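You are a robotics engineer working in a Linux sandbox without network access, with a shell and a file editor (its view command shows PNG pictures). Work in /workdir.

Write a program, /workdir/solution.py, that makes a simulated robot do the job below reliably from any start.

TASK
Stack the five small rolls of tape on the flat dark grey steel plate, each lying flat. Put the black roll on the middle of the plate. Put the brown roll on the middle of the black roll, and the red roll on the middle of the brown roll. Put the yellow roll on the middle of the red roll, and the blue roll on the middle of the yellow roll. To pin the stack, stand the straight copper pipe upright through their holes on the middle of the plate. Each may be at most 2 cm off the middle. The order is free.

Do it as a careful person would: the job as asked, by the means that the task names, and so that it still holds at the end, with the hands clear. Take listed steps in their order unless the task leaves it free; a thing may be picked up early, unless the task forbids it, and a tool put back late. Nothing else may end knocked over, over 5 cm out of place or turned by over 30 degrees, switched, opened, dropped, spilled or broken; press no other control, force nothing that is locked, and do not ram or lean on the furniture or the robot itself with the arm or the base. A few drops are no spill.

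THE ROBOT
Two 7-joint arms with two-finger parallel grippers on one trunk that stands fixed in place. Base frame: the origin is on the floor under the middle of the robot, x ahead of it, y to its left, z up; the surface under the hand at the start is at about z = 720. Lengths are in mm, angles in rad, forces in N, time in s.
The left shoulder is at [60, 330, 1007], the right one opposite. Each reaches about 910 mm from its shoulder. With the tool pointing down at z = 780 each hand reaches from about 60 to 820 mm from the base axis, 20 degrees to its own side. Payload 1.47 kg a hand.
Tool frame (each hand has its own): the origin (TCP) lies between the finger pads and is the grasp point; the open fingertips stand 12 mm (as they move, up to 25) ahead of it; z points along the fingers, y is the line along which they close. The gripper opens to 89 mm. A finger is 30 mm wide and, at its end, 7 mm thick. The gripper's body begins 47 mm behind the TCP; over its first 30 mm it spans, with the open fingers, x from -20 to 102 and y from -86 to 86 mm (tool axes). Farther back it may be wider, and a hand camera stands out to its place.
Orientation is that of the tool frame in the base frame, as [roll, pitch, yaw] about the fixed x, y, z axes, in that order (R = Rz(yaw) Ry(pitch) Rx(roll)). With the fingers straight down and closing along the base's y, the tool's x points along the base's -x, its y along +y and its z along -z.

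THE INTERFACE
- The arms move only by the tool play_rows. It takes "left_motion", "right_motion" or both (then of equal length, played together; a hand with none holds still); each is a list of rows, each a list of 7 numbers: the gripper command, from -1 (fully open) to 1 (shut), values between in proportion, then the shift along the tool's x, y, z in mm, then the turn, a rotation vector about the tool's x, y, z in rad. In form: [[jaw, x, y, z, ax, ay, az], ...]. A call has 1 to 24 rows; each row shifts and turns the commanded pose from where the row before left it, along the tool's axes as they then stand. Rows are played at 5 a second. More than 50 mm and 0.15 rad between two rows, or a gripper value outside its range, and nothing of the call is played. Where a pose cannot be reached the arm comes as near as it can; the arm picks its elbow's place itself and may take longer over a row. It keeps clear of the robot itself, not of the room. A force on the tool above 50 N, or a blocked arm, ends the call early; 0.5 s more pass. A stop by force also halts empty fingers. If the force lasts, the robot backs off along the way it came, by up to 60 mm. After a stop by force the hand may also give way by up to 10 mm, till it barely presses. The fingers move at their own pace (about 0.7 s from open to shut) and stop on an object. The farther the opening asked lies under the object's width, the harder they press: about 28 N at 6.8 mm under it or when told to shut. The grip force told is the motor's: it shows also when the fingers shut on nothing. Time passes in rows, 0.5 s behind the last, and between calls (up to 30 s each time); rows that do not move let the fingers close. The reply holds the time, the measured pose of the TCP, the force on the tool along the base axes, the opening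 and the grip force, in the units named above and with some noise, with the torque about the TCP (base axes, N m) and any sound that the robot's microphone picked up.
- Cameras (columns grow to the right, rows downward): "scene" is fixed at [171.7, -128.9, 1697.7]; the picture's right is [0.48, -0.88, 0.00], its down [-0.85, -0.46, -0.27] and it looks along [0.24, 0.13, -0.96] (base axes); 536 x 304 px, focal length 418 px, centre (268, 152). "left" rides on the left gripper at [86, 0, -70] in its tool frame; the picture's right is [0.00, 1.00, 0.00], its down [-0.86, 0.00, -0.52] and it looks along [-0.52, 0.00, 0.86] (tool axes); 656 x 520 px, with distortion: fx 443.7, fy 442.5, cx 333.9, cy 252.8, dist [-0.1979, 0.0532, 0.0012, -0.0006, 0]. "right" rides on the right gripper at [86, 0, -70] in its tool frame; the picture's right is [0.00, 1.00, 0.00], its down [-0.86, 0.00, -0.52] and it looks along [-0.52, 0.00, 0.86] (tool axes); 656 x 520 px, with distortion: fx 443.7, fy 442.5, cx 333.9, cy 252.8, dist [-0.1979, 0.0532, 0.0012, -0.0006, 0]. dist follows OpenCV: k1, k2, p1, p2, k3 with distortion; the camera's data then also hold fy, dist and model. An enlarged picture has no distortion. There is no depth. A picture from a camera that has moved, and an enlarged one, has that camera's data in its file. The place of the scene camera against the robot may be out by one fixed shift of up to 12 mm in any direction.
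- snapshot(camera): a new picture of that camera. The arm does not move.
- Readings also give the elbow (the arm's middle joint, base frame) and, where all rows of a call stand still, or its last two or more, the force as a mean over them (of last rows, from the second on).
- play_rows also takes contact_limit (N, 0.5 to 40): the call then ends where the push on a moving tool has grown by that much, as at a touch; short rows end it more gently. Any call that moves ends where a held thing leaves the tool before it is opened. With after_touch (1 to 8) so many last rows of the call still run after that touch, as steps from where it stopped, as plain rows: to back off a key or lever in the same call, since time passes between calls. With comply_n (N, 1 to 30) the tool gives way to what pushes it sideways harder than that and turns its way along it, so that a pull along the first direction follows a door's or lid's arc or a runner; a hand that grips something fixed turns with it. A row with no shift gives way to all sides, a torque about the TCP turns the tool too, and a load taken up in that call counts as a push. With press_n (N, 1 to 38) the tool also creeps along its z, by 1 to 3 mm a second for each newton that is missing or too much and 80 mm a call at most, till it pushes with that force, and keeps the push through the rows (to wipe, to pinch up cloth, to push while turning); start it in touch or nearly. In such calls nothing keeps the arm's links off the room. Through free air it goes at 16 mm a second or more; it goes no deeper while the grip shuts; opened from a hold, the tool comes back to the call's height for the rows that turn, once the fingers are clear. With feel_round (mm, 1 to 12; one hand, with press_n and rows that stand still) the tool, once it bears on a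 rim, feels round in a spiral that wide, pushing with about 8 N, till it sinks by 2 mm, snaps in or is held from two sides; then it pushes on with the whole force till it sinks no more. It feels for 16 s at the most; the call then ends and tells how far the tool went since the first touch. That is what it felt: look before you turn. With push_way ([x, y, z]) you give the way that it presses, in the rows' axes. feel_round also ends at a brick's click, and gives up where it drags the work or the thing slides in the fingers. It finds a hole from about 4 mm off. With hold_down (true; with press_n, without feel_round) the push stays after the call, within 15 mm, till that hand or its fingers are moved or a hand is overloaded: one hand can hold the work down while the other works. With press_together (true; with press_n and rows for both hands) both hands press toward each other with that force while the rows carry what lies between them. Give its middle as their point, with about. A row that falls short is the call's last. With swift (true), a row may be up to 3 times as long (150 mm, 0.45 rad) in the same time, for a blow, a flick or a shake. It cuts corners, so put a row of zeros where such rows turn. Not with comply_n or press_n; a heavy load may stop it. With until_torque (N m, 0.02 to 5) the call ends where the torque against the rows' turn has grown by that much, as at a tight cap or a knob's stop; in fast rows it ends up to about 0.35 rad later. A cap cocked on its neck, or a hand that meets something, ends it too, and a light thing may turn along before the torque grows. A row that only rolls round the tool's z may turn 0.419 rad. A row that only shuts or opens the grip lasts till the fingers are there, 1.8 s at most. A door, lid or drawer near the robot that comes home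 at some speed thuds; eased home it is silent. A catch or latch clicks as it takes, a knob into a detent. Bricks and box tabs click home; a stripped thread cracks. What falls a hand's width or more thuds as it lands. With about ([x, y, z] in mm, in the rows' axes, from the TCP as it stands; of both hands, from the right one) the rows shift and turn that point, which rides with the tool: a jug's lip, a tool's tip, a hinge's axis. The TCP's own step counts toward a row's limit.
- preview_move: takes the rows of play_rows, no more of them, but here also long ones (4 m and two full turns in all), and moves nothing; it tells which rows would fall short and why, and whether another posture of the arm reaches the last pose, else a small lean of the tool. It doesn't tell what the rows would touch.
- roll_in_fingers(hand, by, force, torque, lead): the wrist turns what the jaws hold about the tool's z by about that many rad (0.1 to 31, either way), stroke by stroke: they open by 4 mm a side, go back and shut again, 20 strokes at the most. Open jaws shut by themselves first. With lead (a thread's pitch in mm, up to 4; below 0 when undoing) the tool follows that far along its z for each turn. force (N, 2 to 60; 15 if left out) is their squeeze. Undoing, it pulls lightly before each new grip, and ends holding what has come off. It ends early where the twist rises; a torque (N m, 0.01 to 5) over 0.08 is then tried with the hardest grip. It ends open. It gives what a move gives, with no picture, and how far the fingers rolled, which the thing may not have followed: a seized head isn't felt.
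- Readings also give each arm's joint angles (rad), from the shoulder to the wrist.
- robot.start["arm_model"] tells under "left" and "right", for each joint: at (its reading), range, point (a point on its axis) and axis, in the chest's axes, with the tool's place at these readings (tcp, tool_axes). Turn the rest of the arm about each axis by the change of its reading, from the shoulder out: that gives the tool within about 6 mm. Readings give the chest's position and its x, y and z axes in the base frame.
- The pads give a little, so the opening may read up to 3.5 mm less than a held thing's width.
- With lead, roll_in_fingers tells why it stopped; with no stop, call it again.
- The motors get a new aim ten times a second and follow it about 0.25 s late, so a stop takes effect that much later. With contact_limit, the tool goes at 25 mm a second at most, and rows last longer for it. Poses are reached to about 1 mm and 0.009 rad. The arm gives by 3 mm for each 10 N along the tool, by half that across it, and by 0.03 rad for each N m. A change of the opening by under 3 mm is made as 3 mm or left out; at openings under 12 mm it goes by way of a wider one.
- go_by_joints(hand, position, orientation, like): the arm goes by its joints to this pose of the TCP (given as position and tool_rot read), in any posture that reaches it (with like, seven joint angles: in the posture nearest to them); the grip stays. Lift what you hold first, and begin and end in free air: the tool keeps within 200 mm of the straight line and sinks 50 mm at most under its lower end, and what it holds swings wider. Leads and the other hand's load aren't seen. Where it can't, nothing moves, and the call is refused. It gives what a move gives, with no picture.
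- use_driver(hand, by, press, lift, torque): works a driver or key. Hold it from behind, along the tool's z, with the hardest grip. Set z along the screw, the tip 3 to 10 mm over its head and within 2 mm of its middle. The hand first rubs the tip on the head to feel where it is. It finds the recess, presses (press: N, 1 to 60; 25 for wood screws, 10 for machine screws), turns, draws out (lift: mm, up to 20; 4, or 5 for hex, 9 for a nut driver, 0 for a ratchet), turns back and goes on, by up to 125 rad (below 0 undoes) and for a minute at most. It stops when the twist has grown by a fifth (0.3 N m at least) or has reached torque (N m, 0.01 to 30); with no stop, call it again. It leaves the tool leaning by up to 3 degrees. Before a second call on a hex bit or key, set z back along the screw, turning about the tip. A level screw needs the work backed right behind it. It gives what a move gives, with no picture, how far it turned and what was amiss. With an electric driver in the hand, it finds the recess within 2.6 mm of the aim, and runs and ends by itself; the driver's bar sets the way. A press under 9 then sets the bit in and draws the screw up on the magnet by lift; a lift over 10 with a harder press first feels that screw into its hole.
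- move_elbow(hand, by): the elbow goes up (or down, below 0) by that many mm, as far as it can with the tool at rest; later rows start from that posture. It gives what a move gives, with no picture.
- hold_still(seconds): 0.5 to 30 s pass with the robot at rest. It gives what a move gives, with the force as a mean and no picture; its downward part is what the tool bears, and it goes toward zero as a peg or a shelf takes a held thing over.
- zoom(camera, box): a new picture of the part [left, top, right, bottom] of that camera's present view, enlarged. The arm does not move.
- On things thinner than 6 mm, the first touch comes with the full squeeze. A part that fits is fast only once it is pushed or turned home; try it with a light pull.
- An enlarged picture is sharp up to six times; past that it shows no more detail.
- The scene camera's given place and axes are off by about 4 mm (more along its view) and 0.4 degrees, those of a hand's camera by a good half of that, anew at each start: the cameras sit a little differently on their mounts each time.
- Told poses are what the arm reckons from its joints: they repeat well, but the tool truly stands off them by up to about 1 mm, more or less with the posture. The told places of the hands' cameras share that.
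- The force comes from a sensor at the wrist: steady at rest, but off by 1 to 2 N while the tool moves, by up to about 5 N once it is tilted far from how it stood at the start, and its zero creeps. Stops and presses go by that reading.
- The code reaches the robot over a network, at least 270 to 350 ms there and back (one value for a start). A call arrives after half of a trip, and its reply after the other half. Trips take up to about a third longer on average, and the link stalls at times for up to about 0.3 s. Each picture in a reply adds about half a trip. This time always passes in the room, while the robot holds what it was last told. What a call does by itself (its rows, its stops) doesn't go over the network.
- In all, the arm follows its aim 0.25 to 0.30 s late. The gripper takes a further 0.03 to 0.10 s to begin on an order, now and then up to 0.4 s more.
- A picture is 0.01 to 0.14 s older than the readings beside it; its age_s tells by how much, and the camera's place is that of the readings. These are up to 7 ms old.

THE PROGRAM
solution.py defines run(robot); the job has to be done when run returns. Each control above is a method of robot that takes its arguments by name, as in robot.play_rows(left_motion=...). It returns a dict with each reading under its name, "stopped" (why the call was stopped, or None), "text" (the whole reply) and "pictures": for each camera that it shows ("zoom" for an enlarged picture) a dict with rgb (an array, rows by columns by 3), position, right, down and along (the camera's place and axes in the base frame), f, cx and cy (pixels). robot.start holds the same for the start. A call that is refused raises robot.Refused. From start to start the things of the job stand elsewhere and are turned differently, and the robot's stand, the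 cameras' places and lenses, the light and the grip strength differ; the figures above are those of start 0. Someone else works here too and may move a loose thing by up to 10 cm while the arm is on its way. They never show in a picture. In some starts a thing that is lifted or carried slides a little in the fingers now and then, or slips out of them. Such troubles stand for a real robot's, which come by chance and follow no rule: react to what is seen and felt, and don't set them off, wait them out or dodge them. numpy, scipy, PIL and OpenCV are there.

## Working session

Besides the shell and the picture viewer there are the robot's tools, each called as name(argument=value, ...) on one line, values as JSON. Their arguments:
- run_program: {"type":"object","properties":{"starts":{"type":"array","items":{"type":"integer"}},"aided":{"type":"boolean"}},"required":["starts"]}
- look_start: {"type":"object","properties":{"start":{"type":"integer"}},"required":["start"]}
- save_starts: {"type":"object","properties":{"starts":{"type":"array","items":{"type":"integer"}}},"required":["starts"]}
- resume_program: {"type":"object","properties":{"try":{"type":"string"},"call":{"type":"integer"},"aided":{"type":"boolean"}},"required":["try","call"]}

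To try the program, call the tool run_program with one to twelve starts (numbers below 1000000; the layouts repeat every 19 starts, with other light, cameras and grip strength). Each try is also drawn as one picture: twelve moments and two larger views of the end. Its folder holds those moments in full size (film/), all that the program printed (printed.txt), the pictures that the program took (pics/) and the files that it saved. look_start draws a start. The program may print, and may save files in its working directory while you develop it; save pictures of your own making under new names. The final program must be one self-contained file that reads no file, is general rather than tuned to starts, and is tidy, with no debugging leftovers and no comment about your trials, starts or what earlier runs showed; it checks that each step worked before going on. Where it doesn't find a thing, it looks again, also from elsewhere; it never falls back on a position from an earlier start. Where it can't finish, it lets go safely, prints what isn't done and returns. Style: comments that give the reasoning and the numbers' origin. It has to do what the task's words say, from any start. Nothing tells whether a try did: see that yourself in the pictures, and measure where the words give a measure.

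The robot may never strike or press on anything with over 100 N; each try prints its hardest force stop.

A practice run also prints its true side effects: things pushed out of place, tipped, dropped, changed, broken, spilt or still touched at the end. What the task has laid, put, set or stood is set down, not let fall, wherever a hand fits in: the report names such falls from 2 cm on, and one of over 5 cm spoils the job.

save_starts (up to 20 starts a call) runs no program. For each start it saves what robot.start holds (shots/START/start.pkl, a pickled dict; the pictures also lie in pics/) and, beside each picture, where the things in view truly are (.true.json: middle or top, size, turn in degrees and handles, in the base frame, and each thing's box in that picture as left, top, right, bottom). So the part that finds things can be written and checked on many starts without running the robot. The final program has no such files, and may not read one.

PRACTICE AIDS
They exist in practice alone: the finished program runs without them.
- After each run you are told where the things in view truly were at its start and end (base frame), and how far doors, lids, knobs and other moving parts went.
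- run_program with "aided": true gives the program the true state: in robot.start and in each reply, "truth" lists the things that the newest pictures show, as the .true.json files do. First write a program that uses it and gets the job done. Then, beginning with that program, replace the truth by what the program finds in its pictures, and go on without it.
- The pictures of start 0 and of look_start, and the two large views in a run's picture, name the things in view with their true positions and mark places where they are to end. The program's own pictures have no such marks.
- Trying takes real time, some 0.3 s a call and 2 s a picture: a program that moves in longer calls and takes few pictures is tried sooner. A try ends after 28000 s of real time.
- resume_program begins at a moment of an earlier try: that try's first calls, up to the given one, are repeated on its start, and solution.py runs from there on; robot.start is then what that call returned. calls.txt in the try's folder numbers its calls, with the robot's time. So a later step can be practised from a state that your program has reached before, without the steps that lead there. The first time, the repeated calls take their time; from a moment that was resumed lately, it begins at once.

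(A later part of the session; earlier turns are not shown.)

```bash
cd /workdir && sed -n 1,420p src/f_job.py
```

```text
# ------------------------------------------------------------------------------------------- the job

# Survey stations: the camera's x and y, and the tool's azimuth in degrees. Each hand covers its half
# of the bench; the two azimuths let the calibration tell a shifted camera from a shifted roll.
STATIONS = {"right": ((420, -350, -40), (660, -380, -40), (660, -130, 40), (420, -120, 40)),
            "left": ((420, 50, -40), (660, 30, -40), (660, 270, 40), (420, 280, 40))}
STATION_SHIFTS = ((0, 0), (35, 60), (-35, -60))  # a repeated survey looks from elsewhere
STEREO_STEPS = ((0, 0, 0), (25, -43, 0), (-25, -43, 0))  # a station's three views in the camera's axes
SURVEY_HEIGHT = 1130.0  # of the camera; the fingers then pass 60 mm over a spray can
PIPE_HOVER = 30.0  # the pipe is lined up with its lower end this far over the stack
LOOK_RISE = 45.0  # the last look at a thing is taken this far over its grasp
SURVEYS = 7


def roll_grasp(top, azimuth, lean):
    """The pose that holds a roll with this upper face, the pads ending 2 mm over what it lies on."""
    return top + UP * (2 + pad_drop(2 * ROLL_RADIUS, lean) - ROLL_HEIGHT), tool_axes(azimuth, lean)


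def over_seat(position, axes):
    """A pose behind and above a roll's place, from which the camera sees that place past the held roll."""
    return position - 55 * heading(azimuth_of(axes)) + LOOK_RISE * UP, axes


def pipe_grasp(pipe, way, lean):
    """The pose that takes the lying pipe by one end; way leads from that end to the other.

    A quarter turn about the closing line then stands the pipe up. Only its last 30 mm stay over the
    stack, so the pads may cover 27.5 of them."""
    upright = lean - np.copysign(np.pi / 2, lean)
    position = pipe["centre"] - way * (PIPE_LENGTH / 2 + pad_drop(2 * PIPE_RADIUS, upright) - 27.5)
    position[2] = TABLE + 1.5 + pad_drop(2 * PIPE_RADIUS, lean)
    return position, tool_axes(bearing(way * np.sign(lean)), lean), upright


def other(hand):
    return HANDS[1 - HANDS.index(hand)]


class Job:
    def __init__(self, robot):
        self.robot, self.arms, self.bench = robot, Arms(robot), Bench()
        self.knows_ceiling = False
        self.held = None  # the hand, the thing's name and width, its skin in tool axes, and where it came from
        self.misses = []  # hands and poses that met something or were out of reach

    # -- looking

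    def look(self, hand):
        view = View(self.robot.snapshot(camera=hand)["pictures"][hand], hand)
        view.correct(self.bench.calibration.error[hand])
        view.mask_fingers(self.arms.width(hand))
        return view

    def scan(self, stations):
        """Three pictures, 50 mm apart, from each station (the camera's place and the tool's axes) of each hand."""
        arms, triples = self.arms, []
        self.park_both()
        arms.opening = dict.fromkeys(HANDS, FULL_OPENING)
        for pair in zip(*(stations[hand] for hand in HANDS)):
            views = {hand: [] for hand in HANDS}
            for step in STEREO_STEPS:
                goals = [(eye + axes @ (CAMERA_AXES @ step - CAMERA_AT), axes) for eye, axes in pair]
                if not arms.play({hand: arms.sweep(hand, arms.aim[hand], goal) for hand, goal in zip(HANDS, goals)}):
                    raise Setback("a hand didn't get to its place in the survey")
                for hand in HANDS:
                    views[hand].append(self.look(hand))
            triples += views.values()
        return triples

    def survey(self, number):
        bench = self.bench
        if not self.knows_ceiling:
            # Looking ahead and 15 degrees down, the cameras see all that hangs as low as the wrists go.
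            axes = tool_axes(0.0, LOOK_DOWN + np.radians(75))
            triples = self.scan({hand: [(np.array([380.0, side * y, 1240.0]), axes) for y in (170, 300)]
                                 for hand, side in zip(HANDS, (1, -1))})
            bench.ceiling = ceiling_map([sweep_depths(views[0], views[1:]) for views in triples])
            self.knows_ceiling = True
        # The stereo steps and the camera's own body take up 70 mm ahead of a station.
        farthest = GRID[..., 0][bench.ceiling < SURVEY_HEIGHT + 50].min(initial=np.inf) - 70
        ahead, aside = STATION_SHIFTS[number % 3]
        bench.take_stock(self.scan({hand: [(np.array([min(x + ahead, farthest), y + aside, SURVEY_HEIGHT]),
                                            tool_axes(np.radians(degrees), LOOK_DOWN))
                                           for x, y, degrees in STATIONS[hand]] for hand in HANDS}))

    def sight_roll(self, view, colour):
        """The roll of this colour at or near its known place, or None."""
        known = self.bench.rolls[colour]
        rings = [fit_ring(view, known, reach=5.0)]
        if not (rings[0] and rings[0]["colour"] == colour and abs(rings[0]["excess"]) < 1.2):
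            rings = find_rings(view, known[2], known, 140.0)
        ring = next((ring for ring in rings if ring["colour"] == colour), None)
        if ring:
            self.bench.note(ring)
        return ring

    # -- choosing poses

    def rate(self, hand, poses, shape, obstacles):
        """How good these poses are for a hand: room first, then an easy wrist. None if they won't do."""
        arms, worst = self.arms, np.inf
        for position, axes in poses:
            twist = abs(wrap(azimuth_of(axes) - arms.outward(hand, position)))
            if not arms.reaches(hand, position, axes) or twist > np.radians(152):
                return None
            skin = arms.skin(hand, position, axes, shape)
            room = obstacles.clearance(skin)
            lift = max(obstacles.lift_needed(skin), LOOK_RISE)
            if room < -8 or self.bench.headroom(skin) < lift or not arms.reaches(hand, position + lift * UP, axes):
                return None
            misses = sum(hand == who and np.linalg.norm(position - where) < 30
                         and Rot.from_matrix(axes.T @ how).magnitude() < 0.4 for who, where, how in self.misses)
            # A stretched arm has nothing in hand for corrections, and a folded one swings its elbow about.
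            stretch = np.linalg.norm(arms.wrist(hand, position, axes) - arms.shoulder[hand])
            strain = max(stretch - 580, 0) / 15 + max(210 - stretch, 0) / 15
            worst = min(worst, min(room, 15) + 0.2 * room - 2 * twist - strain - 25 * misses)
        return worst

    def route(self, hand, start, goal, shape, obstacles):
        """Poses from over one pose to over another, as high as the clutter asks; None if there's no way."""
        straight = self.arms.sweep(hand, start, goal)
        arch = np.sin(np.linspace(0, np.pi, len(straight)))
        for bow in (0, 60, 120):  # toward the robot, to pass in front of what hangs over the bench
            poses = [(at - bow * share * heading(0), axes) for (at, axes), share in zip(straight, arch)]
            skins = [self.arms.skin(hand, *pose, shape) for pose in poses]
            z = np.array([at[2] for at, _ in poses])
            need = ndimage.maximum_filter1d(z + [max(obstacles.lift_needed(skin), 0) for skin in skins], 3)
            lifts = np.minimum(np.maximum.accumulate(need), np.maximum.accumulate(need[::-1])[::-1]) - z
            if all(self.bench.headroom(skin) >= lift for skin, lift in zip(skins, lifts)):
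                return [(at + lift * UP, axes) for (at, axes), lift in zip(poses, lifts)]
        return None

    def workable(self, hand, stops, shape, obstacles):
        """Whether the whole arm gets from its parking place through these poses and back."""
        arms, path = self.arms, []
        stops = [arms.parking(hand), *stops, arms.parking(hand)]
        for start, goal in zip(stops, stops[1:]):
            way = self.route(hand, start, goal, shape, obstacles)
            if way is None:
                return False
            path += arms.sweep(hand, start, way[0]) + way + arms.sweep(hand, way[-1], goal)
        rest = arms.bones(other(hand), *arms.parking(other(hand)))
        if any(gap(arms.bones(hand, *pose), rest) < 150 for pose in path):
            return False
        forearm = arms.foretell(hand, path)
        return forearm is not None and obstacles.clearance(forearm) >= 10 and self.bench.headroom(forearm) >= 0

    def best_azimuth(self, hand, place, poses_at, shape, obstacles):
        """The best rating, and its azimuth, of the poses that a function gives for each azimuth."""
        azimuths = self.arms.outward(hand, place) + np.radians(np.arange(-150, 151, 10))
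        rated = [(self.rate(hand, poses_at(azimuth), shape, obstacles), azimuth) for azimuth in azimuths]
        return max(((score, azimuth) for score, azimuth in rated if score is not None), default=(-np.inf, None))

    def plan_roll(self, colour, place):
        """Hand, lean and the two azimuths for carrying a roll to a place. One lean for both keeps it level."""
        bench, shape = self.bench, hand_points(ROLL_OPENING)
        top, goal = bench.rolls[colour], place + ROLL_HEIGHT * UP
        under = [name for name in bench.stack_parts() if top[2] > seat(0) + 9 and apart(top, bench.plate["centre"]) < 20]
        at_pick, at_place = bench.obstacles(colour, *under), bench.obstacles(colour, *bench.stack_parts())
        plans = []
        for hand, degrees in itertools.product(HANDS, (20, 10, 30, 0, 38, -10)):
            lean = np.radians(degrees)
            pick, pick_azimuth = self.best_azimuth(hand, top, lambda a: [roll_grasp(top, a, lean)], shape, at_pick)
            put, put_azimuth = self.best_azimuth(
                hand, goal, lambda a: [roll_grasp(goal, a, lean), over_seat(*roll_grasp(goal, a, lean))], shape, at_place)
            # At about 20 degrees the camera has the roll in the middle of its picture.
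            score = pick + put - abs(degrees - 20) / 8 - apart(top, self.arms.shoulder[hand]) / 150
            if score > -np.inf:
                plans.append((score, hand, lean, pick_azimuth, put_azimuth))
        for _, hand, lean, pick_azimuth, put_azimuth in sorted(plans, key=lambda plan: -plan[0]):
            put = roll_grasp(goal, put_azimuth, lean)
            if self.workable(hand, [roll_grasp(top, pick_azimuth, lean), over_seat(*put), put], shape, at_pick):
                return hand, lean, pick_azimuth, put_azimuth
        raise Setback(f"no hand can get at the {colour} roll")

    def plan_pipe(self):
        """Hand, end and lean for taking the pipe, the tool's axes at the hole, and the onlooker's pose."""
        bench, shape = self.bench, hand_points(PIPE_OPENING)
        at_pick, at_hole, hole = bench.obstacles("pipe"), bench.obstacles("pipe", *bench.stack_parts()), bench.stack_top()
        plans = []
        # A small lean lays the longest stretch of the pipe between the pads. Below 0 it leaves the
        # fingers pointing outward after the quarter turn, with no twist of the wrist.
        for hand, sign, degrees in itertools.product(HANDS, (1, -1), (-22, -15, -30, 22, 35, 50)):
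            way = sign * bench.pipe["axis"]
            position, axes, upright = pipe_grasp(bench.pipe, way, np.radians(degrees))
            pick = self.rate(hand, [(position, axes)], shape, at_pick)
            if pick is None:
                continue
            tip = axes.T @ (bench.pipe["centre"] + way * PIPE_LENGTH / 2 - position)
            # Fingers that point back toward the shoulder would bend the wrist to its limit.
            for skew in np.radians(np.arange(-75, 76, 15)):
                turned = tool_axes(self.arms.outward(hand, hole) + skew + np.pi * (upright < 0), upright)
                poses = [(np.append(hole[:2], z) - turned @ tip, turned) for z in (seat(0), seat(5) + PIPE_HOVER)]
                put = self.rate(hand, poses, shape, at_hole)
                if put is not None:
                    stops = [(position, axes), (position + bench.inward(bench.pipe["centre"]), axes), *poses[::-1]]
                    plans.append((pick + put - 3 * abs(skew) - abs(degrees + 22) / 12, hand, way, degrees, stops))
        for _, hand, way, degrees, stops in sorted(plans, key=lambda plan: -plan[0]):
            if self.workable(hand, stops, shape, at_hole):
                turned, bones = stops[-1][1], np.concatenate([self.arms.bones(hand, *pose) for pose in stops[-2:]])
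                onlooker = self.plan_onlooker(other(hand), turned[:, 1], bones)
                if onlooker:
                    return hand, way, np.radians(degrees), turned, onlooker
        raise Setback("no hand can get at the pipe")

    def plan_onlooker(self, hand, line, bones):
        """A pose that looks at the stack's top from the side, along a line, clear of the other arm's bones."""
        shape, obstacles, plans = hand_points(FULL_OPENING), self.bench.obstacles(), []
        for side, skew, rise, flipped in itertools.product((1, -1), (0, 12, -12, 24, -24), (44, 36, 52), (0, 1)):
            toward = bearing(side * line) + np.radians(skew)
            slant = np.radians(90 - rise)
            # From 320 mm away the picture holds the hole and the whole pipe, at 0.7 mm a pixel.
            eye = self.bench.stack_top() + 50 * UP + 320 * (heading(toward) * np.sin(slant) + UP * np.cos(slant))
            axes = tool_axes(toward + np.pi, LOOK_DOWN + slant) if flipped else tool_axes(toward, LOOK_DOWN - slant)
            position = eye - axes @ CAMERA_AT
            score = self.rate(hand, [(position, axes)], shape, obstacles)
            if score is not None and gap(self.arms.bones(hand, position, axes), bones) > 150:
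                plans.append((score - abs(skew) / 4 - abs(rise - 44) / 8, (position, axes)))
        return next((pose for _, pose in sorted(plans, key=lambda plan: -plan[0])
                     if self.workable(hand, [pose], shape, obstacles)), None)

    # -- moving

    def shape(self, hand):
        """The skin of the hand and of what it holds, in tool axes."""
        shape = hand_points(self.arms.width(hand))
        return np.concatenate([shape, self.held["skin"]]) if self.held and self.held["hand"] == hand else shape

    def travel(self, hand, position, axes, down=True):
        """Go up as far as the clutter asks, across, and down; the way down is felt for where room is short."""
        arms, obstacles, shape = self.arms, self.bench.obstacles(), self.shape(hand)
        path = self.route(hand, arms.aim[hand], (position, axes), shape, obstacles)
        tight = obstacles.clearance(arms.skin(hand, position, axes, shape)) < 15
        # The arm lags behind its rows and would cut the two corners, so each gets a row at rest.
        arrived = path and arms.play({hand: path[:1] + path + path[-1:] + [(position, axes)] * (down and not tight)})
        self.check_hold()
        if arrived and down and tight:
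            arrived = arms.play({hand: [(position, axes)]}, 5.0, touch=7.0)
            self.check_hold()
        if not arrived:
            self.misses.append((hand, position, axes))
            raise Setback(f"the {hand} hand didn't get to {np.round(position)}")

    def rise(self, hand, by, step=40.0, touch=None):
        """Go straight up by so much, or as far as what hangs over the bench allows."""
        room = self.bench.headroom(self.arms.skin(hand, *self.arms.aim[hand], self.shape(hand)))
        self.arms.shift(hand, np.clip(room, 0, by) * UP, step, touch)

    def park(self, hand):
        """Go to the parking place and into the posture that all plans begin from."""
        arms = self.arms
        for _ in range(5):
            try:
                if np.linalg.norm(arms.aim[hand][0] - arms.parking(hand)[0]) > 10:
                    self.travel(hand, *arms.parking(hand))
                return arms.straighten(hand)
            except Setback:
                # Up and toward the shoulder leads away from the things, and eases the joints.
                self.rise(hand, 30.0, 5.0, touch=7.0)
                arms.shift(hand, 40 * unit(level(arms.shoulder[hand] - arms.aim[hand][0])), 5.0, touch=7.0)
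        raise Setback(f"the {hand} hand can't get back to its parking place")

    def park_both(self):
        """The higher hand goes first: the other may be under it."""
        for hand in sorted(HANDS, key=lambda hand: -self.arms.aim[hand][0][2]):
            self.park(hand)

    def lower(self, hand, depth, step):
        """Go straight down by depth at most, till something is touched; returns how far is left."""
        floor = self.arms.pose(hand)[0][2] - depth
        self.arms.shift(hand, -depth * UP, step, touch=4.0)  # twice the sensor's error in motion
        return self.arms.pose(hand)[0][2] - floor

    def line_up(self, hand, position, axes, within=0.7):
        """Bring the tool onto a pose near by; one move alone may end 1.5 mm off."""
        for _ in range(3):
            now, now_axes = self.arms.pose(hand)
            if np.linalg.norm(now - position) < within and Rot.from_matrix(now_axes.T @ axes).magnitude() < within / 70:
                break
            self.arms.trim(hand, position, axes)
        self.check_hold()

    def check_hold(self):
        # The pads give by up to 3.5 mm.
        if self.held and abs(self.arms.width(self.held["hand"]) - self.held["width"] + 1.5) > 4.5:
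            raise Setback(f"the {self.held['name']} isn't held as it should be")

    def take(self, hand, name, width, position, axes, skin):
        """Go down round a thing and shut. Returns False, with the hand raised again, if that failed."""
        arms = self.arms
        self.line_up(hand, np.append(position[:2], arms.pose(hand)[0][2]), axes, 1.2)
        left = self.lower(hand, arms.pose(hand)[0][2] - position[2], 5.0)
        opening = arms.opening[hand]
        if left < 3:
            self.line_up(hand, position, axes, 1.6)
            arms.grip(hand, 0)
            if abs(arms.width(hand) - width + 1.5) < 4.5:
                at, turn = arms.pose(hand)
                self.held = dict(hand=hand, name=name, width=width, skin=(skin - at) @ turn, home=(at, turn),
                                 opening=opening)
                return True
            arms.grip(hand, opening)
        self.misses.append((hand, position, axes))
        arms.shift(hand, LOOK_RISE * UP)
        return False

    def release(self):
        hand = self.held["hand"]
        self.arms.grip(hand, self.held["opening"])
        self.held = None
        self.arms.shift(hand, (LOOK_RISE + 10) * UP, 15.0)

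    def let_go(self):
        """After a setback: lay what is still held where it came from, or else down where the hand is."""
        if self.held and self.arms.width(self.held["hand"]) > 10:
            hand, (home, axes) = self.held["hand"], self.held["home"]
            self.held["width"] = self.arms.width(hand)
            try:
                self.travel(hand, home + LOOK_RISE * UP, axes)
            except Setback as trouble:
                print("While laying it back:", trouble)
            if self.arms.width(hand) > 10:
                self.lower(hand, self.arms.pose(hand)[0][2] - TABLE - 15, 3.0)
        if self.held:
            self.release()

    # -- the rolls

    def pick_roll(self, colour, place):
        """Take a roll so that it can be put on a place; returns the hand, and azimuth and lean for there."""
        arms, bench = self.arms, self.bench
        for _ in range(5):
            self.park_both()
            hand, lean, azimuth, put_azimuth = self.plan_roll(colour, place)
            arms.opening[hand] = ROLL_OPENING
            planned = bench.rolls[colour]
            position, axes = roll_grasp(planned, azimuth, lean)
            self.travel(hand, position + LOOK_RISE * UP, axes)
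            ring = self.sight_roll(self.look(hand), colour)
            if not ring:  # from this much higher the picture reaches over 100 mm to all sides
                self.rise(hand, 150.0)
                if not self.sight_roll(self.look(hand), colour):
                    raise Setback(f"the {colour} roll is no longer where it was")
            elif apart(ring["centre"], planned) < 6:
                top = ring["centre"]
                skin = rod_points(top, top - ROLL_HEIGHT * UP, ROLL_RADIUS)
                if self.take(hand, colour + " roll", 2 * ROLL_RADIUS, *roll_grasp(top, azimuth, lean), skin):
                    at, turn = arms.pose(hand)
                    self.held["ring"] = turn.T @ (top - at), turn.T @ UP
                    del bench.rolls[colour]
                    return hand, put_azimuth, lean
        raise Setback(f"the {colour} roll couldn't be taken")

    def measure_held_roll(self, view):
        """Find how the roll sits in the fingers now; returns by how much its middle has moved in them."""
        at, axes = self.arms.pose(self.held["hand"])
        middle, normal = self.held["ring"]
        for ahead, sag in itertools.product((0, 6, -6), (0, 6, 12)):
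            guess = at + axes @ middle + ahead * heading(azimuth_of(axes)) - sag * UP
            ring = fit_ring(view, guess, axes @ normal, reach=5.0, free=True)
            if ring and ring["support"] > 0.6:
                self.held["ring"] = axes.T @ (ring["centre"] - at), axes.T @ ring["axis"]
                return np.linalg.norm(self.held["ring"][0] - middle)
        raise Setback(f"the {self.held['name']} can't be made out in the fingers")

    def pose_for_roll(self, place, axes):
        """The pose, near these axes, in which the held roll lies flat on a place."""
        middle, normal = self.held["ring"]
        if angle_between(axes @ normal, UP) > 0.025:  # less than that lays itself flat
            axes = turn_onto(axes @ normal, UP) @ axes
        return place + ROLL_HEIGHT * UP - axes @ middle, axes

    def set_roll_down(self, hand, colour, place, axes):
        """From over a place: line up, check the hold once more, touch down, let go and measure the result."""
        arms = self.arms
        for _ in range(4):
            position, axes = self.pose_for_roll(place, axes)
            over = np.append(position[:2], max(arms.aim[hand][0][2], position[2] + 5))
            arms.play({hand: [(over, axes), (over, axes), (position + 5 * UP, axes)]}, 15.0)
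            self.line_up(hand, position + 5 * UP, axes)
            if self.measure_held_roll(self.look(hand)) < 0.8:
                break
        left = self.lower(hand, 10.0, 1.0)
        self.check_hold()
        if not 0.3 < left < 9:  # the touch is due after 5 mm, give or take the measuring errors
            raise Setback(f"the {colour} roll didn't touch down where it should")
        self.release()
        self.bench.rolls[colour] = place + ROLL_HEIGHT * UP
        self.bench.moves[colour] += 1
        ring = self.sight_roll(self.look(hand), colour)
        if not ring or abs(ring["excess"]) > 0.6:
            raise Setback(f"the {colour} roll doesn't lie flat where it was put")
        return level(ring["centre"] - place)

    def sight_seat(self, view):
        """Check on the plate or the stack's top roll."""
        bench = self.bench
        if bench.stacked:
            if not self.sight_roll(view, ORDER[bench.stacked - 1]):
                raise Setback("the stack is no longer where it was")
        elif not plate_in_place(view, bench.plate):
            raise Setback("the plate is no longer where it was")

    def stack_next(self):
        bench, colour = self.bench, ORDER[self.bench.stacked]
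        for _ in range(3):
            hand, azimuth, lean = self.pick_roll(colour, bench.stack_top())
            position, axes = over_seat(*roll_grasp(bench.stack_top() + ROLL_HEIGHT * UP, azimuth, lean))
            # The plate's holes lie wide apart, so it's looked at from higher up than a roll.
            self.travel(hand, position + (0 if bench.stacked else 40) * UP, axes)
            view = self.look(hand)
            self.sight_seat(view)
            self.measure_held_roll(view)
            offset = self.set_roll_down(hand, colour, bench.stack_top(), axes)
            # The holes leave the pipe 4 mm on each side; the rolls may use up 1.8 of them.
            if np.linalg.norm(offset) < 1.8:
                break
        if np.linalg.norm(offset) > 3:
            raise Setback(f"the {colour} roll won't lie on the middle")
```

```bash
cd /workdir && sed -n 420,600p src/f_job.py
```

```text
            raise Setback(f"the {colour} roll won't lie on the middle")
        bench.offsets[colour] = offset
        bench.stacked += 1

    def set_aside(self, colour):
        """Move a roll that is in the way to a free spot on the bench top."""
        spot = self.bench.free_spot(self.bench.rolls[colour])
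        hand, azimuth, lean = self.pick_roll(colour, spot)
        position, axes = roll_grasp(spot + ROLL_HEIGHT * UP, azimuth, lean)
        self.travel(hand, position + LOOK_RISE * UP, axes)
        self.measure_held_roll(self.look(hand))
        self.set_roll_down(hand, colour, spot, axes)

    def clear_seat(self):
        """Take away, from the top down, whatever rolls lie where the next one is to go."""
        bench = self.bench
        for colour in sorted(bench.rolls, key=lambda colour: -bench.rolls[colour][2]):
            if colour not in ORDER[:bench.stacked + 1] and apart(bench.rolls[colour], bench.stack_top()) < 70:
                self.set_aside(colour)

    # -- the pipe

    def pick_pipe(self):
        """Take the pipe by an end; returns the hand, its axes at the hole, and the onlooker's pose."""
        arms, bench = self.arms, self.bench
        for _ in range(5):
            self.park_both()
            hand, way, lean, turned, onlooker = self.plan_pipe()
            arms.opening[hand] = PIPE_OPENING
            planned = bench.pipe
            # From 200 mm over the pipe, and a little ahead of it, both ends show past the fingers.
            axes = tool_axes(bearing(way * np.sign(lean)), np.radians(15))
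            self.travel(hand, planned["centre"] + 200 * UP + 30 * heading(azimuth_of(axes)) - axes @ CAMERA_AT, axes)
            pipe = fit_lying_pipe(self.look(hand), planned["centre"], planned["axis"])
            if not pipe:
                self.rise(hand, 180.0)
                found = find_pipes(self.look(hand), planned["centre"], 200.0)
                if not found:
                    raise Setback("the pipe is no longer where it was")
                bench.pipe = found[0]
                continue
            bench.pipe = pipe
            way = pipe["axis"] * np.sign(pipe["axis"] @ way)
            position, axes, _ = pipe_grasp(pipe, way, lean)
            self.travel(hand, position + LOOK_RISE * UP, axes)
            ends = [pipe["centre"] + sign * way * PIPE_LENGTH / 2 for sign in (-1, 1)]
            if self.take(hand, "pipe", 2 * PIPE_RADIUS, position, axes, rod_points(*ends, PIPE_RADIUS)):
                at, turn = arms.pose(hand)
                self.held["pipe"] = turn.T @ (pipe["centre"] - at), turn.T @ way
                bench.pipe = None
                # A pipe rolls, so it's brought well over the bench before it's lifted and turned.
                self.travel(hand, position + bench.inward(pipe["centre"]), axes, down=False)
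                return hand, turned, onlooker
        raise Setback("the pipe couldn't be taken")

    def pose_for_pipe(self, tip, axes):
        """The pose, near these axes, in which the held pipe hangs plumb with its lower end at a point."""
        middle, way = self.held["pipe"]
        axes = turn_onto(axes @ way, -UP) @ axes
        return tip - axes @ (middle + way * PIPE_LENGTH / 2), axes

    def measure_held_pipe(self, view, reach):
        """Find how the pipe hangs, in the onlooker's view. The pads fix it along their closing line."""
        at, axes = self.arms.pose(self.held["hand"])
        top = self.bench.rolls[ORDER[-1]]
        ring = fit_ring(view, top, reach=5.0)
        if not ring or apart(ring["centre"], top) > 5:
            raise Setback("the stack is no longer where it was")
        # Shifting the view sideways till the top roll is where it is known to be cancels the view's error.
        aside = unit(np.cross(UP, top - view.position))
        view.position = view.position + aside * ((top - ring["centre"]) @ aside)
        middle, way = self.held["pipe"]
        centre, axis = at + axes @ middle, axes @ way
        for window in (reach, 3.0):
            sides = fit_pipe_sides(view, centre, axis, span=(-25.0, 56.0), reach=window)  # under the fingers
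            if not sides:
                raise Setback("the pipe can't be made out in the fingers")
            centre, axis = meet_plane(view, *sides, at, axes[:, 1])
        self.held["pipe"] = axes.T @ (centre - at), axes.T @ axis
        return centre + axis * PIPE_LENGTH / 2, axis

    def pin(self):
        arms, bench = self.arms, self.bench
        hand, axes, onlooker = self.pick_pipe()
        # The way down is widest between the rolls that lie farthest off the axis.
        offsets = np.array([bench.offsets[colour] for colour in ORDER])
        hole = bench.stack_top() + (offsets.min(0) + offsets.max(0)) / 2
        self.travel(hand, *self.pose_for_pipe(hole + PIPE_HOVER * UP, axes))
        self.travel(other(hand), *onlooker)
        for _ in range(4):
            for count in range(5):
                position, axes = self.pose_for_pipe(hole + PIPE_HOVER * UP, axes)
                arms.play({hand: [(position, axes)]}, 20.0)
                self.line_up(hand, position, axes)
                tip, way = self.measure_held_pipe(self.look(other(hand)), 6.0 if count else 20.0)
                if apart(tip, hole) < 1.2 and angle_between(way, -UP) < 0.015:
                    break
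            hover = arms.aim[hand]
            # The lowest roll's rim lies 18 mm over the plate: a touch before the last 13 is a rim. From
            # there it goes slowly, and the touch may be early or late if the pipe has slid in the fingers.
            if self.lower(hand, tip[2] - seat(0) - 12, 4.0) < 2 and self.lower(hand, 22.0, 1.2) > 0.5:
                break
            self.check_hold()
            arms.play({hand: [hover]}, 10.0)
        else:
            raise Setback("the pipe won't go down through the holes")
        self.check_hold()
        self.release()
        bench.pinned = pipe_stands_out(self.look(other(hand)), hole)
        if not bench.pinned:
            raise Setback("the pipe doesn't show over the stack")

    def look_for_pin(self):
        """With no pipe on the bench, see from the side whether it stands in the stack."""
        for hand in HANDS:
            self.park_both()
            line = self.bench.stack_top() - self.arms.shoulder[hand]
            onlooker = self.plan_onlooker(hand, line, self.arms.bones(other(hand), *self.arms.parking(other(hand))))
            if onlooker and not self.bench.pinned:
                self.travel(hand, *onlooker)
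                self.bench.pinned = pipe_stands_out(self.look(hand), self.bench.stack_top())

    # -- the whole

    def missing(self):
        bench = self.bench
        return (["plate"] * (not bench.plate) + ["pipe"] * (not bench.pipe)
                + [colour + " roll" for colour in ORDER if colour not in bench.rolls])

    def work(self):
        """Do as much as the things that were found allow."""
        bench = self.bench
        while bench.plate and bench.stacked < 5 and ORDER[bench.stacked] in bench.rolls:
            self.clear_seat()
            self.stack_next()
        if bench.stacked == 5:
            self.pin() if bench.pipe else self.look_for_pin()
        if not bench.pinned:
            raise Setback("not found: " + ", ".join(self.missing()))


def run(robot):
    job = Job(robot)
    job.arms.draw_in()
    for number in range(SURVEYS):
        try:
            job.survey(number)
            job.work()
            break
        except (Setback, robot.Refused) as trouble:
            print("Setback:", trouble)
            job.let_go()
    try:
        job.park_both()
    except (Setback, robot.Refused) as trouble:
        print("At the end:", trouble)
    bench = job.bench
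    undone = [f"the {colour} roll isn't stacked" for colour in ORDER[bench.stacked:]]
    undone += ["the pipe isn't standing in the stack"] * (not bench.pinned)
    print("Not done: " + "; ".join(undone) if undone else "Done: five rolls stacked and pinned.")
```

```bash
cd /workdir && cat src/e_bench.py && cat devtail.py && cat t_plan.py
```

```text
# --------------------------------------------------------------------------- what is known of the bench

def seat(count):
    """The height of the stack's top when it holds so many rolls."""
    return TABLE + PLATE_HEIGHT + count * ROLL_HEIGHT


def near_rod(start, end, radius):
    """The grid cells within a radius of a line, seen from above."""
    way, offset = (end - start)[:2], GRID - start[:2]
    share = np.clip(offset @ way / max(way @ way, 1e-6), 0, 1)
    return np.linalg.norm(offset - share[..., None] * way, axis=2) < radius


class Bench:
    """The places of the things, how far the job has got, and the clutter round them."""

    def __init__(self):
        self.calibration = Calibration()
        self.clutter = np.zeros(GRID.shape[:2])
        self.ceiling = np.full(GRID.shape[:2], np.inf)
        self.plate = self.pipe = None
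        self.rolls = {}  # colour: the middle of that roll's upper face
        self.moves = dict.fromkeys(ORDER, 0)  # how often each roll may have changed its place
        self.stacked = 0  # so many rolls, in their order, lie on the plate
        self.offsets = {}  # colour: how far a stacked roll lies off the stack's axis
        self.pinned = False

    def note(self, ring):
        """Take a close sight of a roll as its place, and learn the camera's errors from it."""
        colour = ring["colour"]
        if colour not in self.rolls or apart(ring["centre"], self.rolls[colour]) > 3:
            self.moves[colour] += 1
        self.rolls[colour] = ring["centre"]
        if self.lies_flat(ring["centre"]) and abs(ring["excess"]) < 0.6:
            self.calibration.add(ring, f"{colour} {self.moves[colour]}", ring["centre"][2])
            self.calibration.solve()

    @staticmethod
    def lies_flat(top):
        return np.isclose(top[2], [TABLE + ROLL_HEIGHT] + [seat(count) for count in range(1, 6)]).any()

    def take_stock(self, stations):
        """Work everything out anew from a survey: three views from each station."""
        # One search plane finds rolls within 20 mm of it; before any work all are on the bench top.
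        planes = [TABLE + ROLL_HEIGHT] if not any(self.moves.values()) else [TABLE + 22, TABLE + 57, TABLE + 92]
        finds = [find for views in stations for find in rings_in_stereo(views, planes)]
        groups = {colour: strongest_cluster([find for find in finds if find["colour"] == colour], 15,
                                            lambda find: len(find["rings"])) for colour in ORDER}
        for colour, group in groups.items():
            self.moves[colour] += 1
            # A focal length that is 1.5 % off puts the bench top 6 mm too high or too low.
            if group and abs(np.median([find["centre"][2] for find in group]) - TABLE - ROLL_HEIGHT) < 8:
                for ring in (ring for find in group for ring in find["rings"]):
                    self.calibration.add(ring, f"{colour} {self.moves[colour]}", TABLE + ROLL_HEIGHT)
        self.calibration.solve()
        views = [view for views in stations for view in views]
        for view in views:
            view.correct(self.calibration.error[view.hand])

        # A find with all four holes weighs several times as much as one with three.
        plates = strongest_cluster([plate for plate in map(find_plate, views) if plate], 8, lambda p: p["score"] - 2.6)
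        if plates and max(plate["score"] for plate in plates) > 3.2:
            self.plate = dict(max(plates, key=lambda plate: plate["score"]),
                              centre=np.median([plate["centre"] for plate in plates], 0))
        elif not (self.plate and any(plate_in_place(view, self.plate) for view in views)):
            self.plate = None
        self.rolls = {colour: self.place_of(group) for colour, group in groups.items() if group}
        self.clutter = height_map([sweep_depths(views[0], views[1:]) for views in stations])
        if self.plate:
            self.count_stack()
        pipes = strongest_cluster([pipe for views in stations for view in views[:2] for pipe in find_pipes(view)],
                                  8, lambda pipe: 1)
        self.pipe = min(pipes, key=lambda one: sum(apart(one["centre"], p["centre"]) for p in pipes), default=None)
        for area, height in self.shapes(8.0).values():  # the things of the job move, so they're kept apart
            self.clutter[area & (self.clutter < height + 25)] = 0

    def place_of(self, group):
        """A roll's place from all its sights, at the height of a roll lying flat if it is near one."""
        guess = np.median([find["centre"] for find in group], 0)
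        rings = [fit_ring(ring["view"], guess, reach=7.0) for find in group for ring in find["rings"]]
        rings = [ring for ring in rings if ring]
        if len(rings) < 2:
            return guess
        centre = triangulate(rings)
        heights = [TABLE + ROLL_HEIGHT]
        if self.plate and apart(centre, self.plate["centre"]) < 90:
            heights += [seat(count) for count in range(1, 6)]
        nearest = min(heights, key=lambda z: abs(z - centre[2]))
        return np.append(centre[:2], nearest if abs(nearest - centre[2]) < 4 else centre[2])

    def count_stack(self):
        """How many of the stacked rolls are still in place. Only the top one shows: its height tells the rest."""
        middle = self.plate["centre"]
        pile_height = np.median(self.clutter[near_rod(middle, middle, ROLL_RADIUS - 4)])
        while self.stacked:
            top = self.rolls.get(ORDER[self.stacked - 1])
            if top is None and pile_height > seat(self.stacked) - ROLL_HEIGHT / 2:
                break  # there, but covered by something
            if top is not None and apart(top, middle) < 8 and abs(top[2] - seat(self.stacked)) < 5:
                break
            self.stacked -= 1
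        for count, colour in enumerate(ORDER[:self.stacked], 1):
            shows = count == self.stacked and colour in self.rolls
            place = self.rolls[colour] if shows else middle + self.offsets[colour]
            self.rolls[colour] = np.append(place[:2], seat(count))

    def shapes(self, margin=0.0):
        """The grid cells that each thing of the job covers, and its height."""
        shapes = {colour: (near_rod(top, top, ROLL_RADIUS + margin), top[2]) for colour, top in self.rolls.items()}
        if self.plate:
            turn, offset = self.plate["turn"], GRID - self.plate["centre"][:2]
            local = offset @ np.array([heading(turn), heading(turn + np.pi / 2)])[:, :2].T
            shapes["plate"] = (np.abs(local) < PLATE_SIZE / 2 + margin).all(2), seat(0)
        if self.pinned:
            top = self.rolls[ORDER[-1]]
            shapes["pipe"] = near_rod(top, top, PIPE_RADIUS + margin), seat(0) + PIPE_LENGTH
        elif self.pipe:
            centre, half = self.pipe["centre"], self.pipe["axis"] * PIPE_LENGTH / 2
            shapes["pipe"] = near_rod(centre - half, centre + half, PIPE_RADIUS + margin), TABLE + 2 * PIPE_RADIUS
        return shapes

    def obstacles(self, *but):
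        height = self.clutter.copy()
        for name, (area, top) in self.shapes().items():
            if name not in but:
                height[area] = np.maximum(height[area], top)
        return Obstacles(height)

    def headroom(self, points):
        """By how much the points may rise under what hangs over the bench."""
        return float((self.ceiling[cells(points)] - points[:, 2]).min())

    def stack_parts(self):
        return ("plate",) + ORDER[:self.stacked]

    def stack_top(self):
        """The point on the stack's axis where the next thing goes."""
        if self.stacked == 0:
            return self.plate["centre"]
        colour = ORDER[self.stacked - 1]
        return self.rolls[colour] - self.offsets[colour]

    def inward(self, place):
        """A step of up to 150 mm away from the bench's front edge that ends well before the stack."""
        return np.clip(self.plate["centre"][0] - 100 - place[0], 0, 150) * heading(0)

    def free_spot(self, near):
        """The nearest place on the bench top with room for a roll and for the fingers round it."""
        taken = self.obstacles().grown[0] > 0
        # The bench is known to be there where the plate is, and a hand's width nearer.
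        taken |= GRID[..., 0] < self.plate["centre"][0] - 170
        places = GRID[ndimage.distance_transform_edt(~taken) * CELL > ROLL_RADIUS + 35]
        if not len(places):
            raise Setback("there is no free spot on the bench")
        return np.append(places[np.linalg.norm(places - near[:2], axis=1).argmin()], TABLE)


# ---- development wrapper
import pickle as _pk, time as _time, traceback as _tb
_LOG = open("dbg.txt", "w"); _DATA = []
def _f(x):
    if isinstance(x, np.ndarray):
        if x.shape == (3, 3): return "az%.0f/lean%.0f" % (np.degrees(azimuth_of(x)), np.degrees(np.arcsin(np.clip(x[2, 0], -1, 1))))
        return str(np.round(x, 2 if np.abs(x).max() < 3 else 1).tolist()) if x.size < 9 else "arr"
    if isinstance(x, (float, np.floating)): return "%.2f" % x
    if isinstance(x, (tuple, list)): return "(" + ", ".join(map(_f, x)) + ")"
    if isinstance(x, dict): return "{" + ", ".join(k + ":" + _f(v) for k, v in x.items() if k not in ("view", "skin", "home")) + "}"
    if isinstance(x, (View, Obstacles)): return "."
    return str(x)
def _log(*a): _LOG.write(" ".join(map(_f, a)) + "\n"); _LOG.flush()
class _Proxy:
    def __init__(s, r): s._r = r; s.start = r.start; s.Refused = r.Refused; s.n = 0; s.npic = 0; s.truth = r.start.get("truth"); s.t = 0
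    def __getattr__(s, name):
        def call(**k):
            r = getattr(s._r, name)(**k); s.n += 1
            if r.get("truth"): s.truth = r["truth"]
            s.t = r.get("t", s.t)
            if name == "snapshot":
                s.npic += 1
                if r["pictures"][k["camera"]]["position"][2] < 1125: _log("   pic", s.npic, "call", s.n, k["camera"])
            if r.get("stopped"): _log("   STOP call", s.n, str(r["stopped"])[:75])
            for l in r.get("text", "").split("\n"):
                if "out of reach" in l or "leant" in l or "heard" in l: _log("   NOTE call", s.n, l[:200])
            _DATA.append((name, k, r)); return r
        return call
_STATE = dict(surveys=0)
def _wrap(cls, name, after=None):
    fn = getattr(cls, name)
    def w(self, *a, **k):
        if name == "survey": _STATE["surveys"] += 1
        if name == "straighten" and np.abs(self.joints(a[0]) - self.HOME).max() <= 0.15: return
        try: r = fn(self, *a, **k)
        except Setback as e: _log(" !", name, a, "->", e); raise
        _log("%5.0f" % _STATE["robot"].t, name, a, "->", r, *(after(self, *a) if after else ())); return r
    setattr(cls, name, w)
def _truth(kind):
    return [(t["centre"], t.get("tilt")) for t in _STATE["robot"].truth or [] if kind in t["name"]]
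def _near(kind, p):
    T = _truth(kind)
    if not T: return ""
    c, tilt = min(T, key=lambda t: np.linalg.norm(np.array(t[0]) - p)); return "TRUE", np.array(c), tilt
def _heldring(s, v):
    at, ax = s.arms.pose(s.held["hand"]); m, n = s.held["ring"]
    return "mid", m, "tilt", np.degrees(angle_between(ax @ n, UP)), "world", at + ax @ m - 9 * UP, _near("insul", at + ax @ m), "w", s.arms.width(s.held["hand"])
_wrap(Job, "survey", lambda s, n: (s.bench.rolls, s.bench.plate, s.bench.pipe, s.bench.stacked, "front", GRID[..., 0][s.bench.ceiling < 1180].min(initial=9999), {h: s.bench.calibration.error[h] * [1, 1, 1, 57, 57, 57, 100, 1] for h in HANDS}))
_wrap(Job, "travel", lambda s, h, *a: ("j", np.array(s.arms.reading[h + "_joint angles"]), "elbow", round(s.arms.reading[h + "_elbow"][2])))
_wrap(Job, "sight_roll", lambda s, v, c: _near("insul", s.bench.rolls[c]))
_wrap(Job, "measure_held_roll", _heldring)
_wrap(Job, "measure_held_pipe", lambda s, v, *a: (s.held["pipe"], _near("joint", s.arms.pose(s.held["hand"])[0])))
for _n in ("plan_roll", "plan_pipe", "lower", "take", "set_roll_down", "let_go"): _wrap(Job, _n)
_wrap(Arms, "straighten", lambda s, h, *a: ("j", np.array(s.reading[h + "_joint angles"]), np.array(s.reading[h + "_elbow"])))
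_run = run
def run(robot):
    p = _STATE["robot"] = _Proxy(robot)
    try: _run(p)
    except Exception: _log(_tb.format_exc()); print(_tb.format_exc()[-600:])
    finally: _log("end", p.t, "calls", p.n, "pics", p.npic); _pk.dump((robot.start, _DATA), open("log.pkl", "wb"))
exec(open('dev.py').read())
exec(open('devtail.py').read().split("def _log")[0].replace('open("dbg.txt", "w")','None'))
class R: Refused=Exception
BEN={(343,70):'008_start14',(393,70):'008_start3',(443,20):'008_start10',(443,70):'008_start16'}
def setup(s):
    T=truth(s); pipe=next(t for t in T if t['name']=='copper joint'); plate=next(t for t in T if 'plate' in t['name'])
    rolls=[t['centre'] for t in T if t['name']=='insulating tape']
    clutter,ceiling,_,_,_,start=pickle.load(open(f"bench_{BEN[tuple(int(v) for v in pipe['centre'][:2])]}.pkl",'rb'))
    R.start=start; job=Job(R); b=job.bench; b.clutter=clutter.copy(); b.ceiling=ceiling
    b.plate=dict(centre=np.array(plate['centre'][:2]+[732.]),turn=np.radians(plate.get('turn',0)))
    b.pipe=dict(centre=np.array(pipe['centre']),axis=heading(0))
    b.rolls={c:np.array(r[:2]+[738.2]) for c,r in zip(ORDER,rolls)}
    for area,height in b.shapes(8.0).values(): b.clutter[area&(b.clutter<height+25)]=0
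    w=job.workable; job.n=[]
    def wk(*a): r=w(*a); job.n.append(int(r)); return r
    job.workable=wk
    return job,b
if __name__=='__main__':
  for s in map(int,sys.argv[1:]):
    job,b=setup(s); out=[]; t0=time.time()
    for c in ORDER:
        if c in b.rolls:
            job.n=[]
            try:
                h,lean,a,a2=job.plan_roll(c,b.stack_top()); ob=b.obstacles(c)
                out.append('%s %s r%d%s'%(h[0],np.degrees([lean,a,a2]).round().astype(int).tolist(),ob.clearance(job.arms.skin(h,*roll_grasp(b.rolls[c],a,lean),hand_points(75))),'' if job.n==[1] else ' TRIES%d'%len(job.n)))
            except Setback as e: out.append('FAIL')
        b.rolls[c]=b.stack_top()+18.2*UP; b.offsets[c]=np.zeros(3); b.stacked+=1
    t1=time.time(); job.n=[]
    try: p=_f(job.plan_pipe())
    except Setback as e: p='FAIL'
    print(s,' | '.join(out),'\n    ',p,''.join(map(str,job.n)),round(t1-t0),round(time.time()-t1),flush=True)
```

```bash
cd /workdir && cat src/b_map.py && cat dev.py
```

```text
# ------------------------------------------------------------------------------- what is in the way

def sweep_depths(reference, others):
    """Points on the surfaces that a view shows, by plane-sweep stereo with its neighbours."""
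    rows, columns, focal = 176, 232, 140.0  # about 3 mm a pixel on the bench: enough for clearances
    v, u = np.mgrid[:rows, :columns]
    local = np.stack([(u - columns / 2) / focal, (v - rows / 2) / focal, np.ones(u.shape)], -1)
    rays = local @ reference.axes.T
    # Even steps of inverse distance are even steps of parallax. Seen from the survey's height, the
    # planes run from the floor to over the tallest can.
    depths = 1 / np.linspace(1 / 1130, 1 / 135, 84)

    def prepared(view):
        # The logarithm makes dark wood and white bottles count alike.
        logs = np.log(cv2.GaussianBlur(view.image, (0, 0), 1.3) + 12)
        return np.dstack([logs, cv2.erode(view.free, np.ones((7, 7), np.uint8)).astype(np.float32)])

    def warp(image, pixels):
        out = cv2.remap(image, pixels.astype(np.float32), None, cv2.INTER_LINEAR)
        return out[..., :3], out[..., 3] > 0.99

    def detail(logs):
        grey = logs.mean(2)
        fine = grey - cv2.blur(grey, (5, 5))
        return fine, cv2.blur(fine * fine, (5, 5))

    base, seen = warp(prepared(reference), reference.pixels(local))
    base_fine, base_power = detail(base)
    cost = np.zeros((len(others), rows, columns, len(depths)), np.float32)
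    for i, other in enumerate(others):
        image = prepared(other)
        for k, depth in enumerate(depths):
            colours, valid = warp(image, other.project(reference.position + rays * depth))
            fine, power = detail(colours)
            # The added floor keeps grain in blank patches from counting as texture.
            unlike = cv2.blur((fine - base_fine) ** 2, (5, 5)) / (power + base_power + 0.0006)
            off_colour = np.minimum(np.abs(colours - base).mean(2) / 0.35, 1)
            valid = cv2.erode(valid.astype(np.uint8), np.ones((3, 3), np.uint8)) > 0
            cost[i, :, :, k] = np.where(valid, np.minimum(unlike, 1) + off_colour, np.nan)
    known = np.isfinite(cost)
    count = known.sum(0)
    # Half the mean and half the best neighbour: one neighbour may have the point hidden.
    volume = 0.5 * np.where(known, cost, 0).sum(0) / np.maximum(count, 1) + 0.5 * np.where(known, cost, 2).min(0)
    volume = np.where(count > 0, volume, 0.6).astype(np.float32)
    volume[~seen] = 0

    total = np.zeros_like(volume)
    for costs, sums in ((volume, total), (volume.transpose(1, 0, 2), total.transpose(1, 0, 2))):
        for order in (range(len(costs)), range(len(costs) - 1, -1, -1)):
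            path = np.zeros_like(costs[0])
            for i in order:  # semi-global matching: small steps in depth are cheap, jumps dear
                best = np.minimum(path, 2.5)
                best[:, 1:] = np.minimum(best[:, 1:], path[:, :-1] + 0.25)
                best[:, :-1] = np.minimum(best[:, :-1], path[:, 1:] + 0.25)
                path = costs[i] + best
                path -= path.min(1, keepdims=True)
                sums[i] += path
    index = np.clip(total.argmin(2), 1, len(depths) - 2)
    before, at, after = (np.take_along_axis(total, index[..., None] + d, 2)[..., 0] for d in (-1, 0, 1))
    fraction = np.clip(0.5 * (before - after) / np.maximum(before + after - 2 * at, 1e-6), -0.5, 0.5)
    depth = np.interp(index + fraction, np.arange(len(depths)), depths)
    good = seen & (np.take_along_axis(count, index[..., None], 2)[..., 0] > 0)
    return dict(view=reference, focal=focal, good=good, depth=depth,
                points=reference.position + rays * depth[..., None])


def compare_depth(sweep, points):
    """For each point: whether this sweep confirms it, and whether it sees clean through it."""
    view, (rows, columns) = sweep["view"], sweep["good"].shape
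    local = (points - view.position) @ view.axes
    u = np.round(local[:, 0] / local[:, 2] * sweep["focal"] + columns / 2).astype(int)
    v = np.round(local[:, 1] / local[:, 2] * sweep["focal"] + rows / 2).astype(int)
    inside = (u >= 0) & (u < columns) & (v >= 0) & (v < rows)
    u, v = np.clip(u, 0, columns - 1), np.clip(v, 0, rows - 1)
    inside &= sweep["good"][v, u]
    depth = local[:, 2]
    slack = 3 + depth * depth / 20000  # about one plane of the sweep
    nearest = ndimage.minimum_filter(np.where(sweep["good"], sweep["depth"], 0), 3)
    return inside & (np.abs(sweep["depth"][v, u] - depth) < slack), inside & (nearest[v, u] > depth + 2 * slack)


def confirmed_points(sweeps, floor):
    """The points over a floor that another sweep confirms, and that no more sweeps see through than confirm."""
    kept = []
    for sweep in sweeps:
        points = sweep["points"][sweep["good"]]
        points = points[points[:, 2] > floor]
        agree, through = np.sum([compare_depth(other, points) for other in sweeps if other is not sweep], 0)
        kept.append(points[(agree >= 1) & (agree >= through)])
    return np.concatenate(kept)


CELL = 4.0
GRID = np.stack(np.meshgrid(np.arange(0, 1120, CELL), np.arange(-800, 800, CELL), indexing="ij"), -1)
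LOW = TABLE + 22  # the stereo can't tell anything lower than this from the bench top
HIGH = TABLE + 270  # nothing that stands on the bench reaches higher
OWN_SPACE = 340.0  # up to this x the arms themselves stand, so what isn't seen there is air


def cells(points):
    index = np.floor((points[..., :2] - GRID[0, 0]) / CELL + 0.5).astype(int)
    return np.clip(index[..., 0], 0, GRID.shape[0] - 1), np.clip(index[..., 1], 0, GRID.shape[1] - 1)


def height_map(sweeps):
    """The height of the clutter in every grid cell; 0 where there is none."""
    points = confirmed_points(sweeps, TABLE - 30)
    i, j = cells(points)
    order = np.lexsort((-points[:, 2], i * GRID.shape[1] + j))
    i, j, z = i[order], j[order], points[order, 2]
    # A cell takes its second highest point, and no more than five cells near it reach,
    # so that lone mismatches don't count.
    twice = (i[1:] == i[:-1]) & (j[1:] == j[:-1])
    height = np.zeros(GRID.shape[:2])
    np.maximum.at(height, (i[1:][twice], j[1:][twice]), z[1:][twice])
    height = np.minimum(height, ndimage.rank_filter(height, -5, size=5))

    # A tall thing may go on behind itself, and anything may stand where the sweeps found nothing.
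    # There, everything counts as filled up to the lowest height that some sweep saw clean through.
    doubtful = (height > TABLE + 60) | ((height == 0) & (GRID[..., 0] > OWN_SPACE))
    places = GRID[doubtful]
    clear = np.full(len(places), HIGH)
    for z in np.arange(HIGH - 15, TABLE, -15):
        column = np.column_stack([places, np.full(len(places), z)])
        clear[np.any([compare_depth(sweep, column)[1] for sweep in sweeps], 0)] = z
    filled = height.copy()
    filled[doubtful] = np.maximum(height[doubtful], clear - 35)  # less the slack of seeing through
    # Slivers of doubt, as along the bench's edge, are too thin to hide a thing.
    height = np.maximum(height, ndimage.grey_opening(filled, size=7))
    return np.where(height > LOW, height, 0)


def ceiling_map(sweeps):
    """How high the robot may go in every grid cell, under what hangs on the wall behind the bench."""
    points = confirmed_points(sweeps, HIGH + 30)
    crowd = cKDTree(points).query_ball_point(points, 12.0, return_length=True)
    points = points[crowd >= 12]  # a surface this near gives some fifty points in such a ball
    ceiling = np.full(GRID.shape[:2], np.inf)
    np.minimum.at(ceiling, cells(points), points[:, 2])
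    # What hangs hides all behind it. The margin of 24 mm is twice the stereo's error at that distance.
    return ndimage.minimum_filter(np.minimum.accumulate(ceiling), 2 * int(24 / CELL) + 1) - 24


class Obstacles:
    """A height map grown by several margins, to tell how near a set of points comes to anything."""

    MARGINS = (0, 3, 6, 10, 15, 22)

    def __init__(self, height):
        self.grown = []
        for margin in self.MARGINS:
            span = int(np.ceil(margin / CELL))
            out = np.hypot(*np.mgrid[-span:span + 1, -span:span + 1]) * CELL
            ball = np.sqrt(np.maximum(margin ** 2 - out ** 2, 0))
            self.grown.append(ndimage.grey_dilation(height, footprint=out <= margin + 1, structure=ball))

    def clearance(self, points):
        """The widest margin that the points keep; below 0, how deep they reach into something."""
        where = cells(points)
        for margin, grown in zip(self.MARGINS[::-1], self.grown[::-1]):
            depth = (grown[where] - points[:, 2]).max()
            if depth <= 0:
                return margin
        return -depth

    def lift_needed(self, points):
        """By how much the points must rise (or may sink) to pass over everything with the widest margin."""
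        return float((np.maximum(self.grown[-1][cells(points)], LOW + 15) - points[:, 2]).max())
import glob,pickle,json,time,sys
exec(''.join(open(f).read()+'\n\n' for f in sorted(glob.glob('/workdir/src/*.py'))))
def survey(s):
    L=pickle.load(open(f'/workdir/runs/003_start{s}/log.pkl','rb')); V={'left':[],'right':[]}
    for n,t,r in L:
        if n=='snapshot':
            (h,p),=r['pictures'].items(); v=View(p,h); v.mask_fingers(89); V[h].append(v)
    return V
def truth(s):
    return json.load(open(f'/workdir/shots/{s%19}/pics/000_scene.true.json'))['things']
def showmap(H):
    h=H[50:240,40:330][::-1,::-1]
    im=cv2.applyColorMap(np.clip((h-700)/270*255,0,255).astype('u1'),cv2.COLORMAP_TURBO); im[h==0]=128
    return cv2.resize(im,None,fx=2.2,fy=2.2,interpolation=cv2.INTER_NEAREST)
def runlog(name):
    "start, calls (1-based: calls[n] is call n)"
    start,data=pickle.load(open(f'/workdir/runs/{name}/log.pkl','rb')); return start,[None]+data
def picture(calls,n):
    (h,p),=calls[n][2]['pictures'].items(); return p,h
def reading(calls,n):
    while 'left_position' not in calls[n][2]: n-=1
    return calls[n][2]
def grid(ims,name,cols=2,scale=1):
    ims=[cv2.resize(np.ascontiguousarray(i[:,:,:3]),None,fx=scale,fy=scale,interpolation=cv2.INTER_AREA) for i in ims]
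    while len(ims)%cols: ims.append(ims[0]*0)
    cv2.imwrite('/workdir/pics/'+name+'.png',np.vstack([np.hstack(ims[k:k+cols]) for k in range(0,len(ims),cols)])[:,:,::-1])
```

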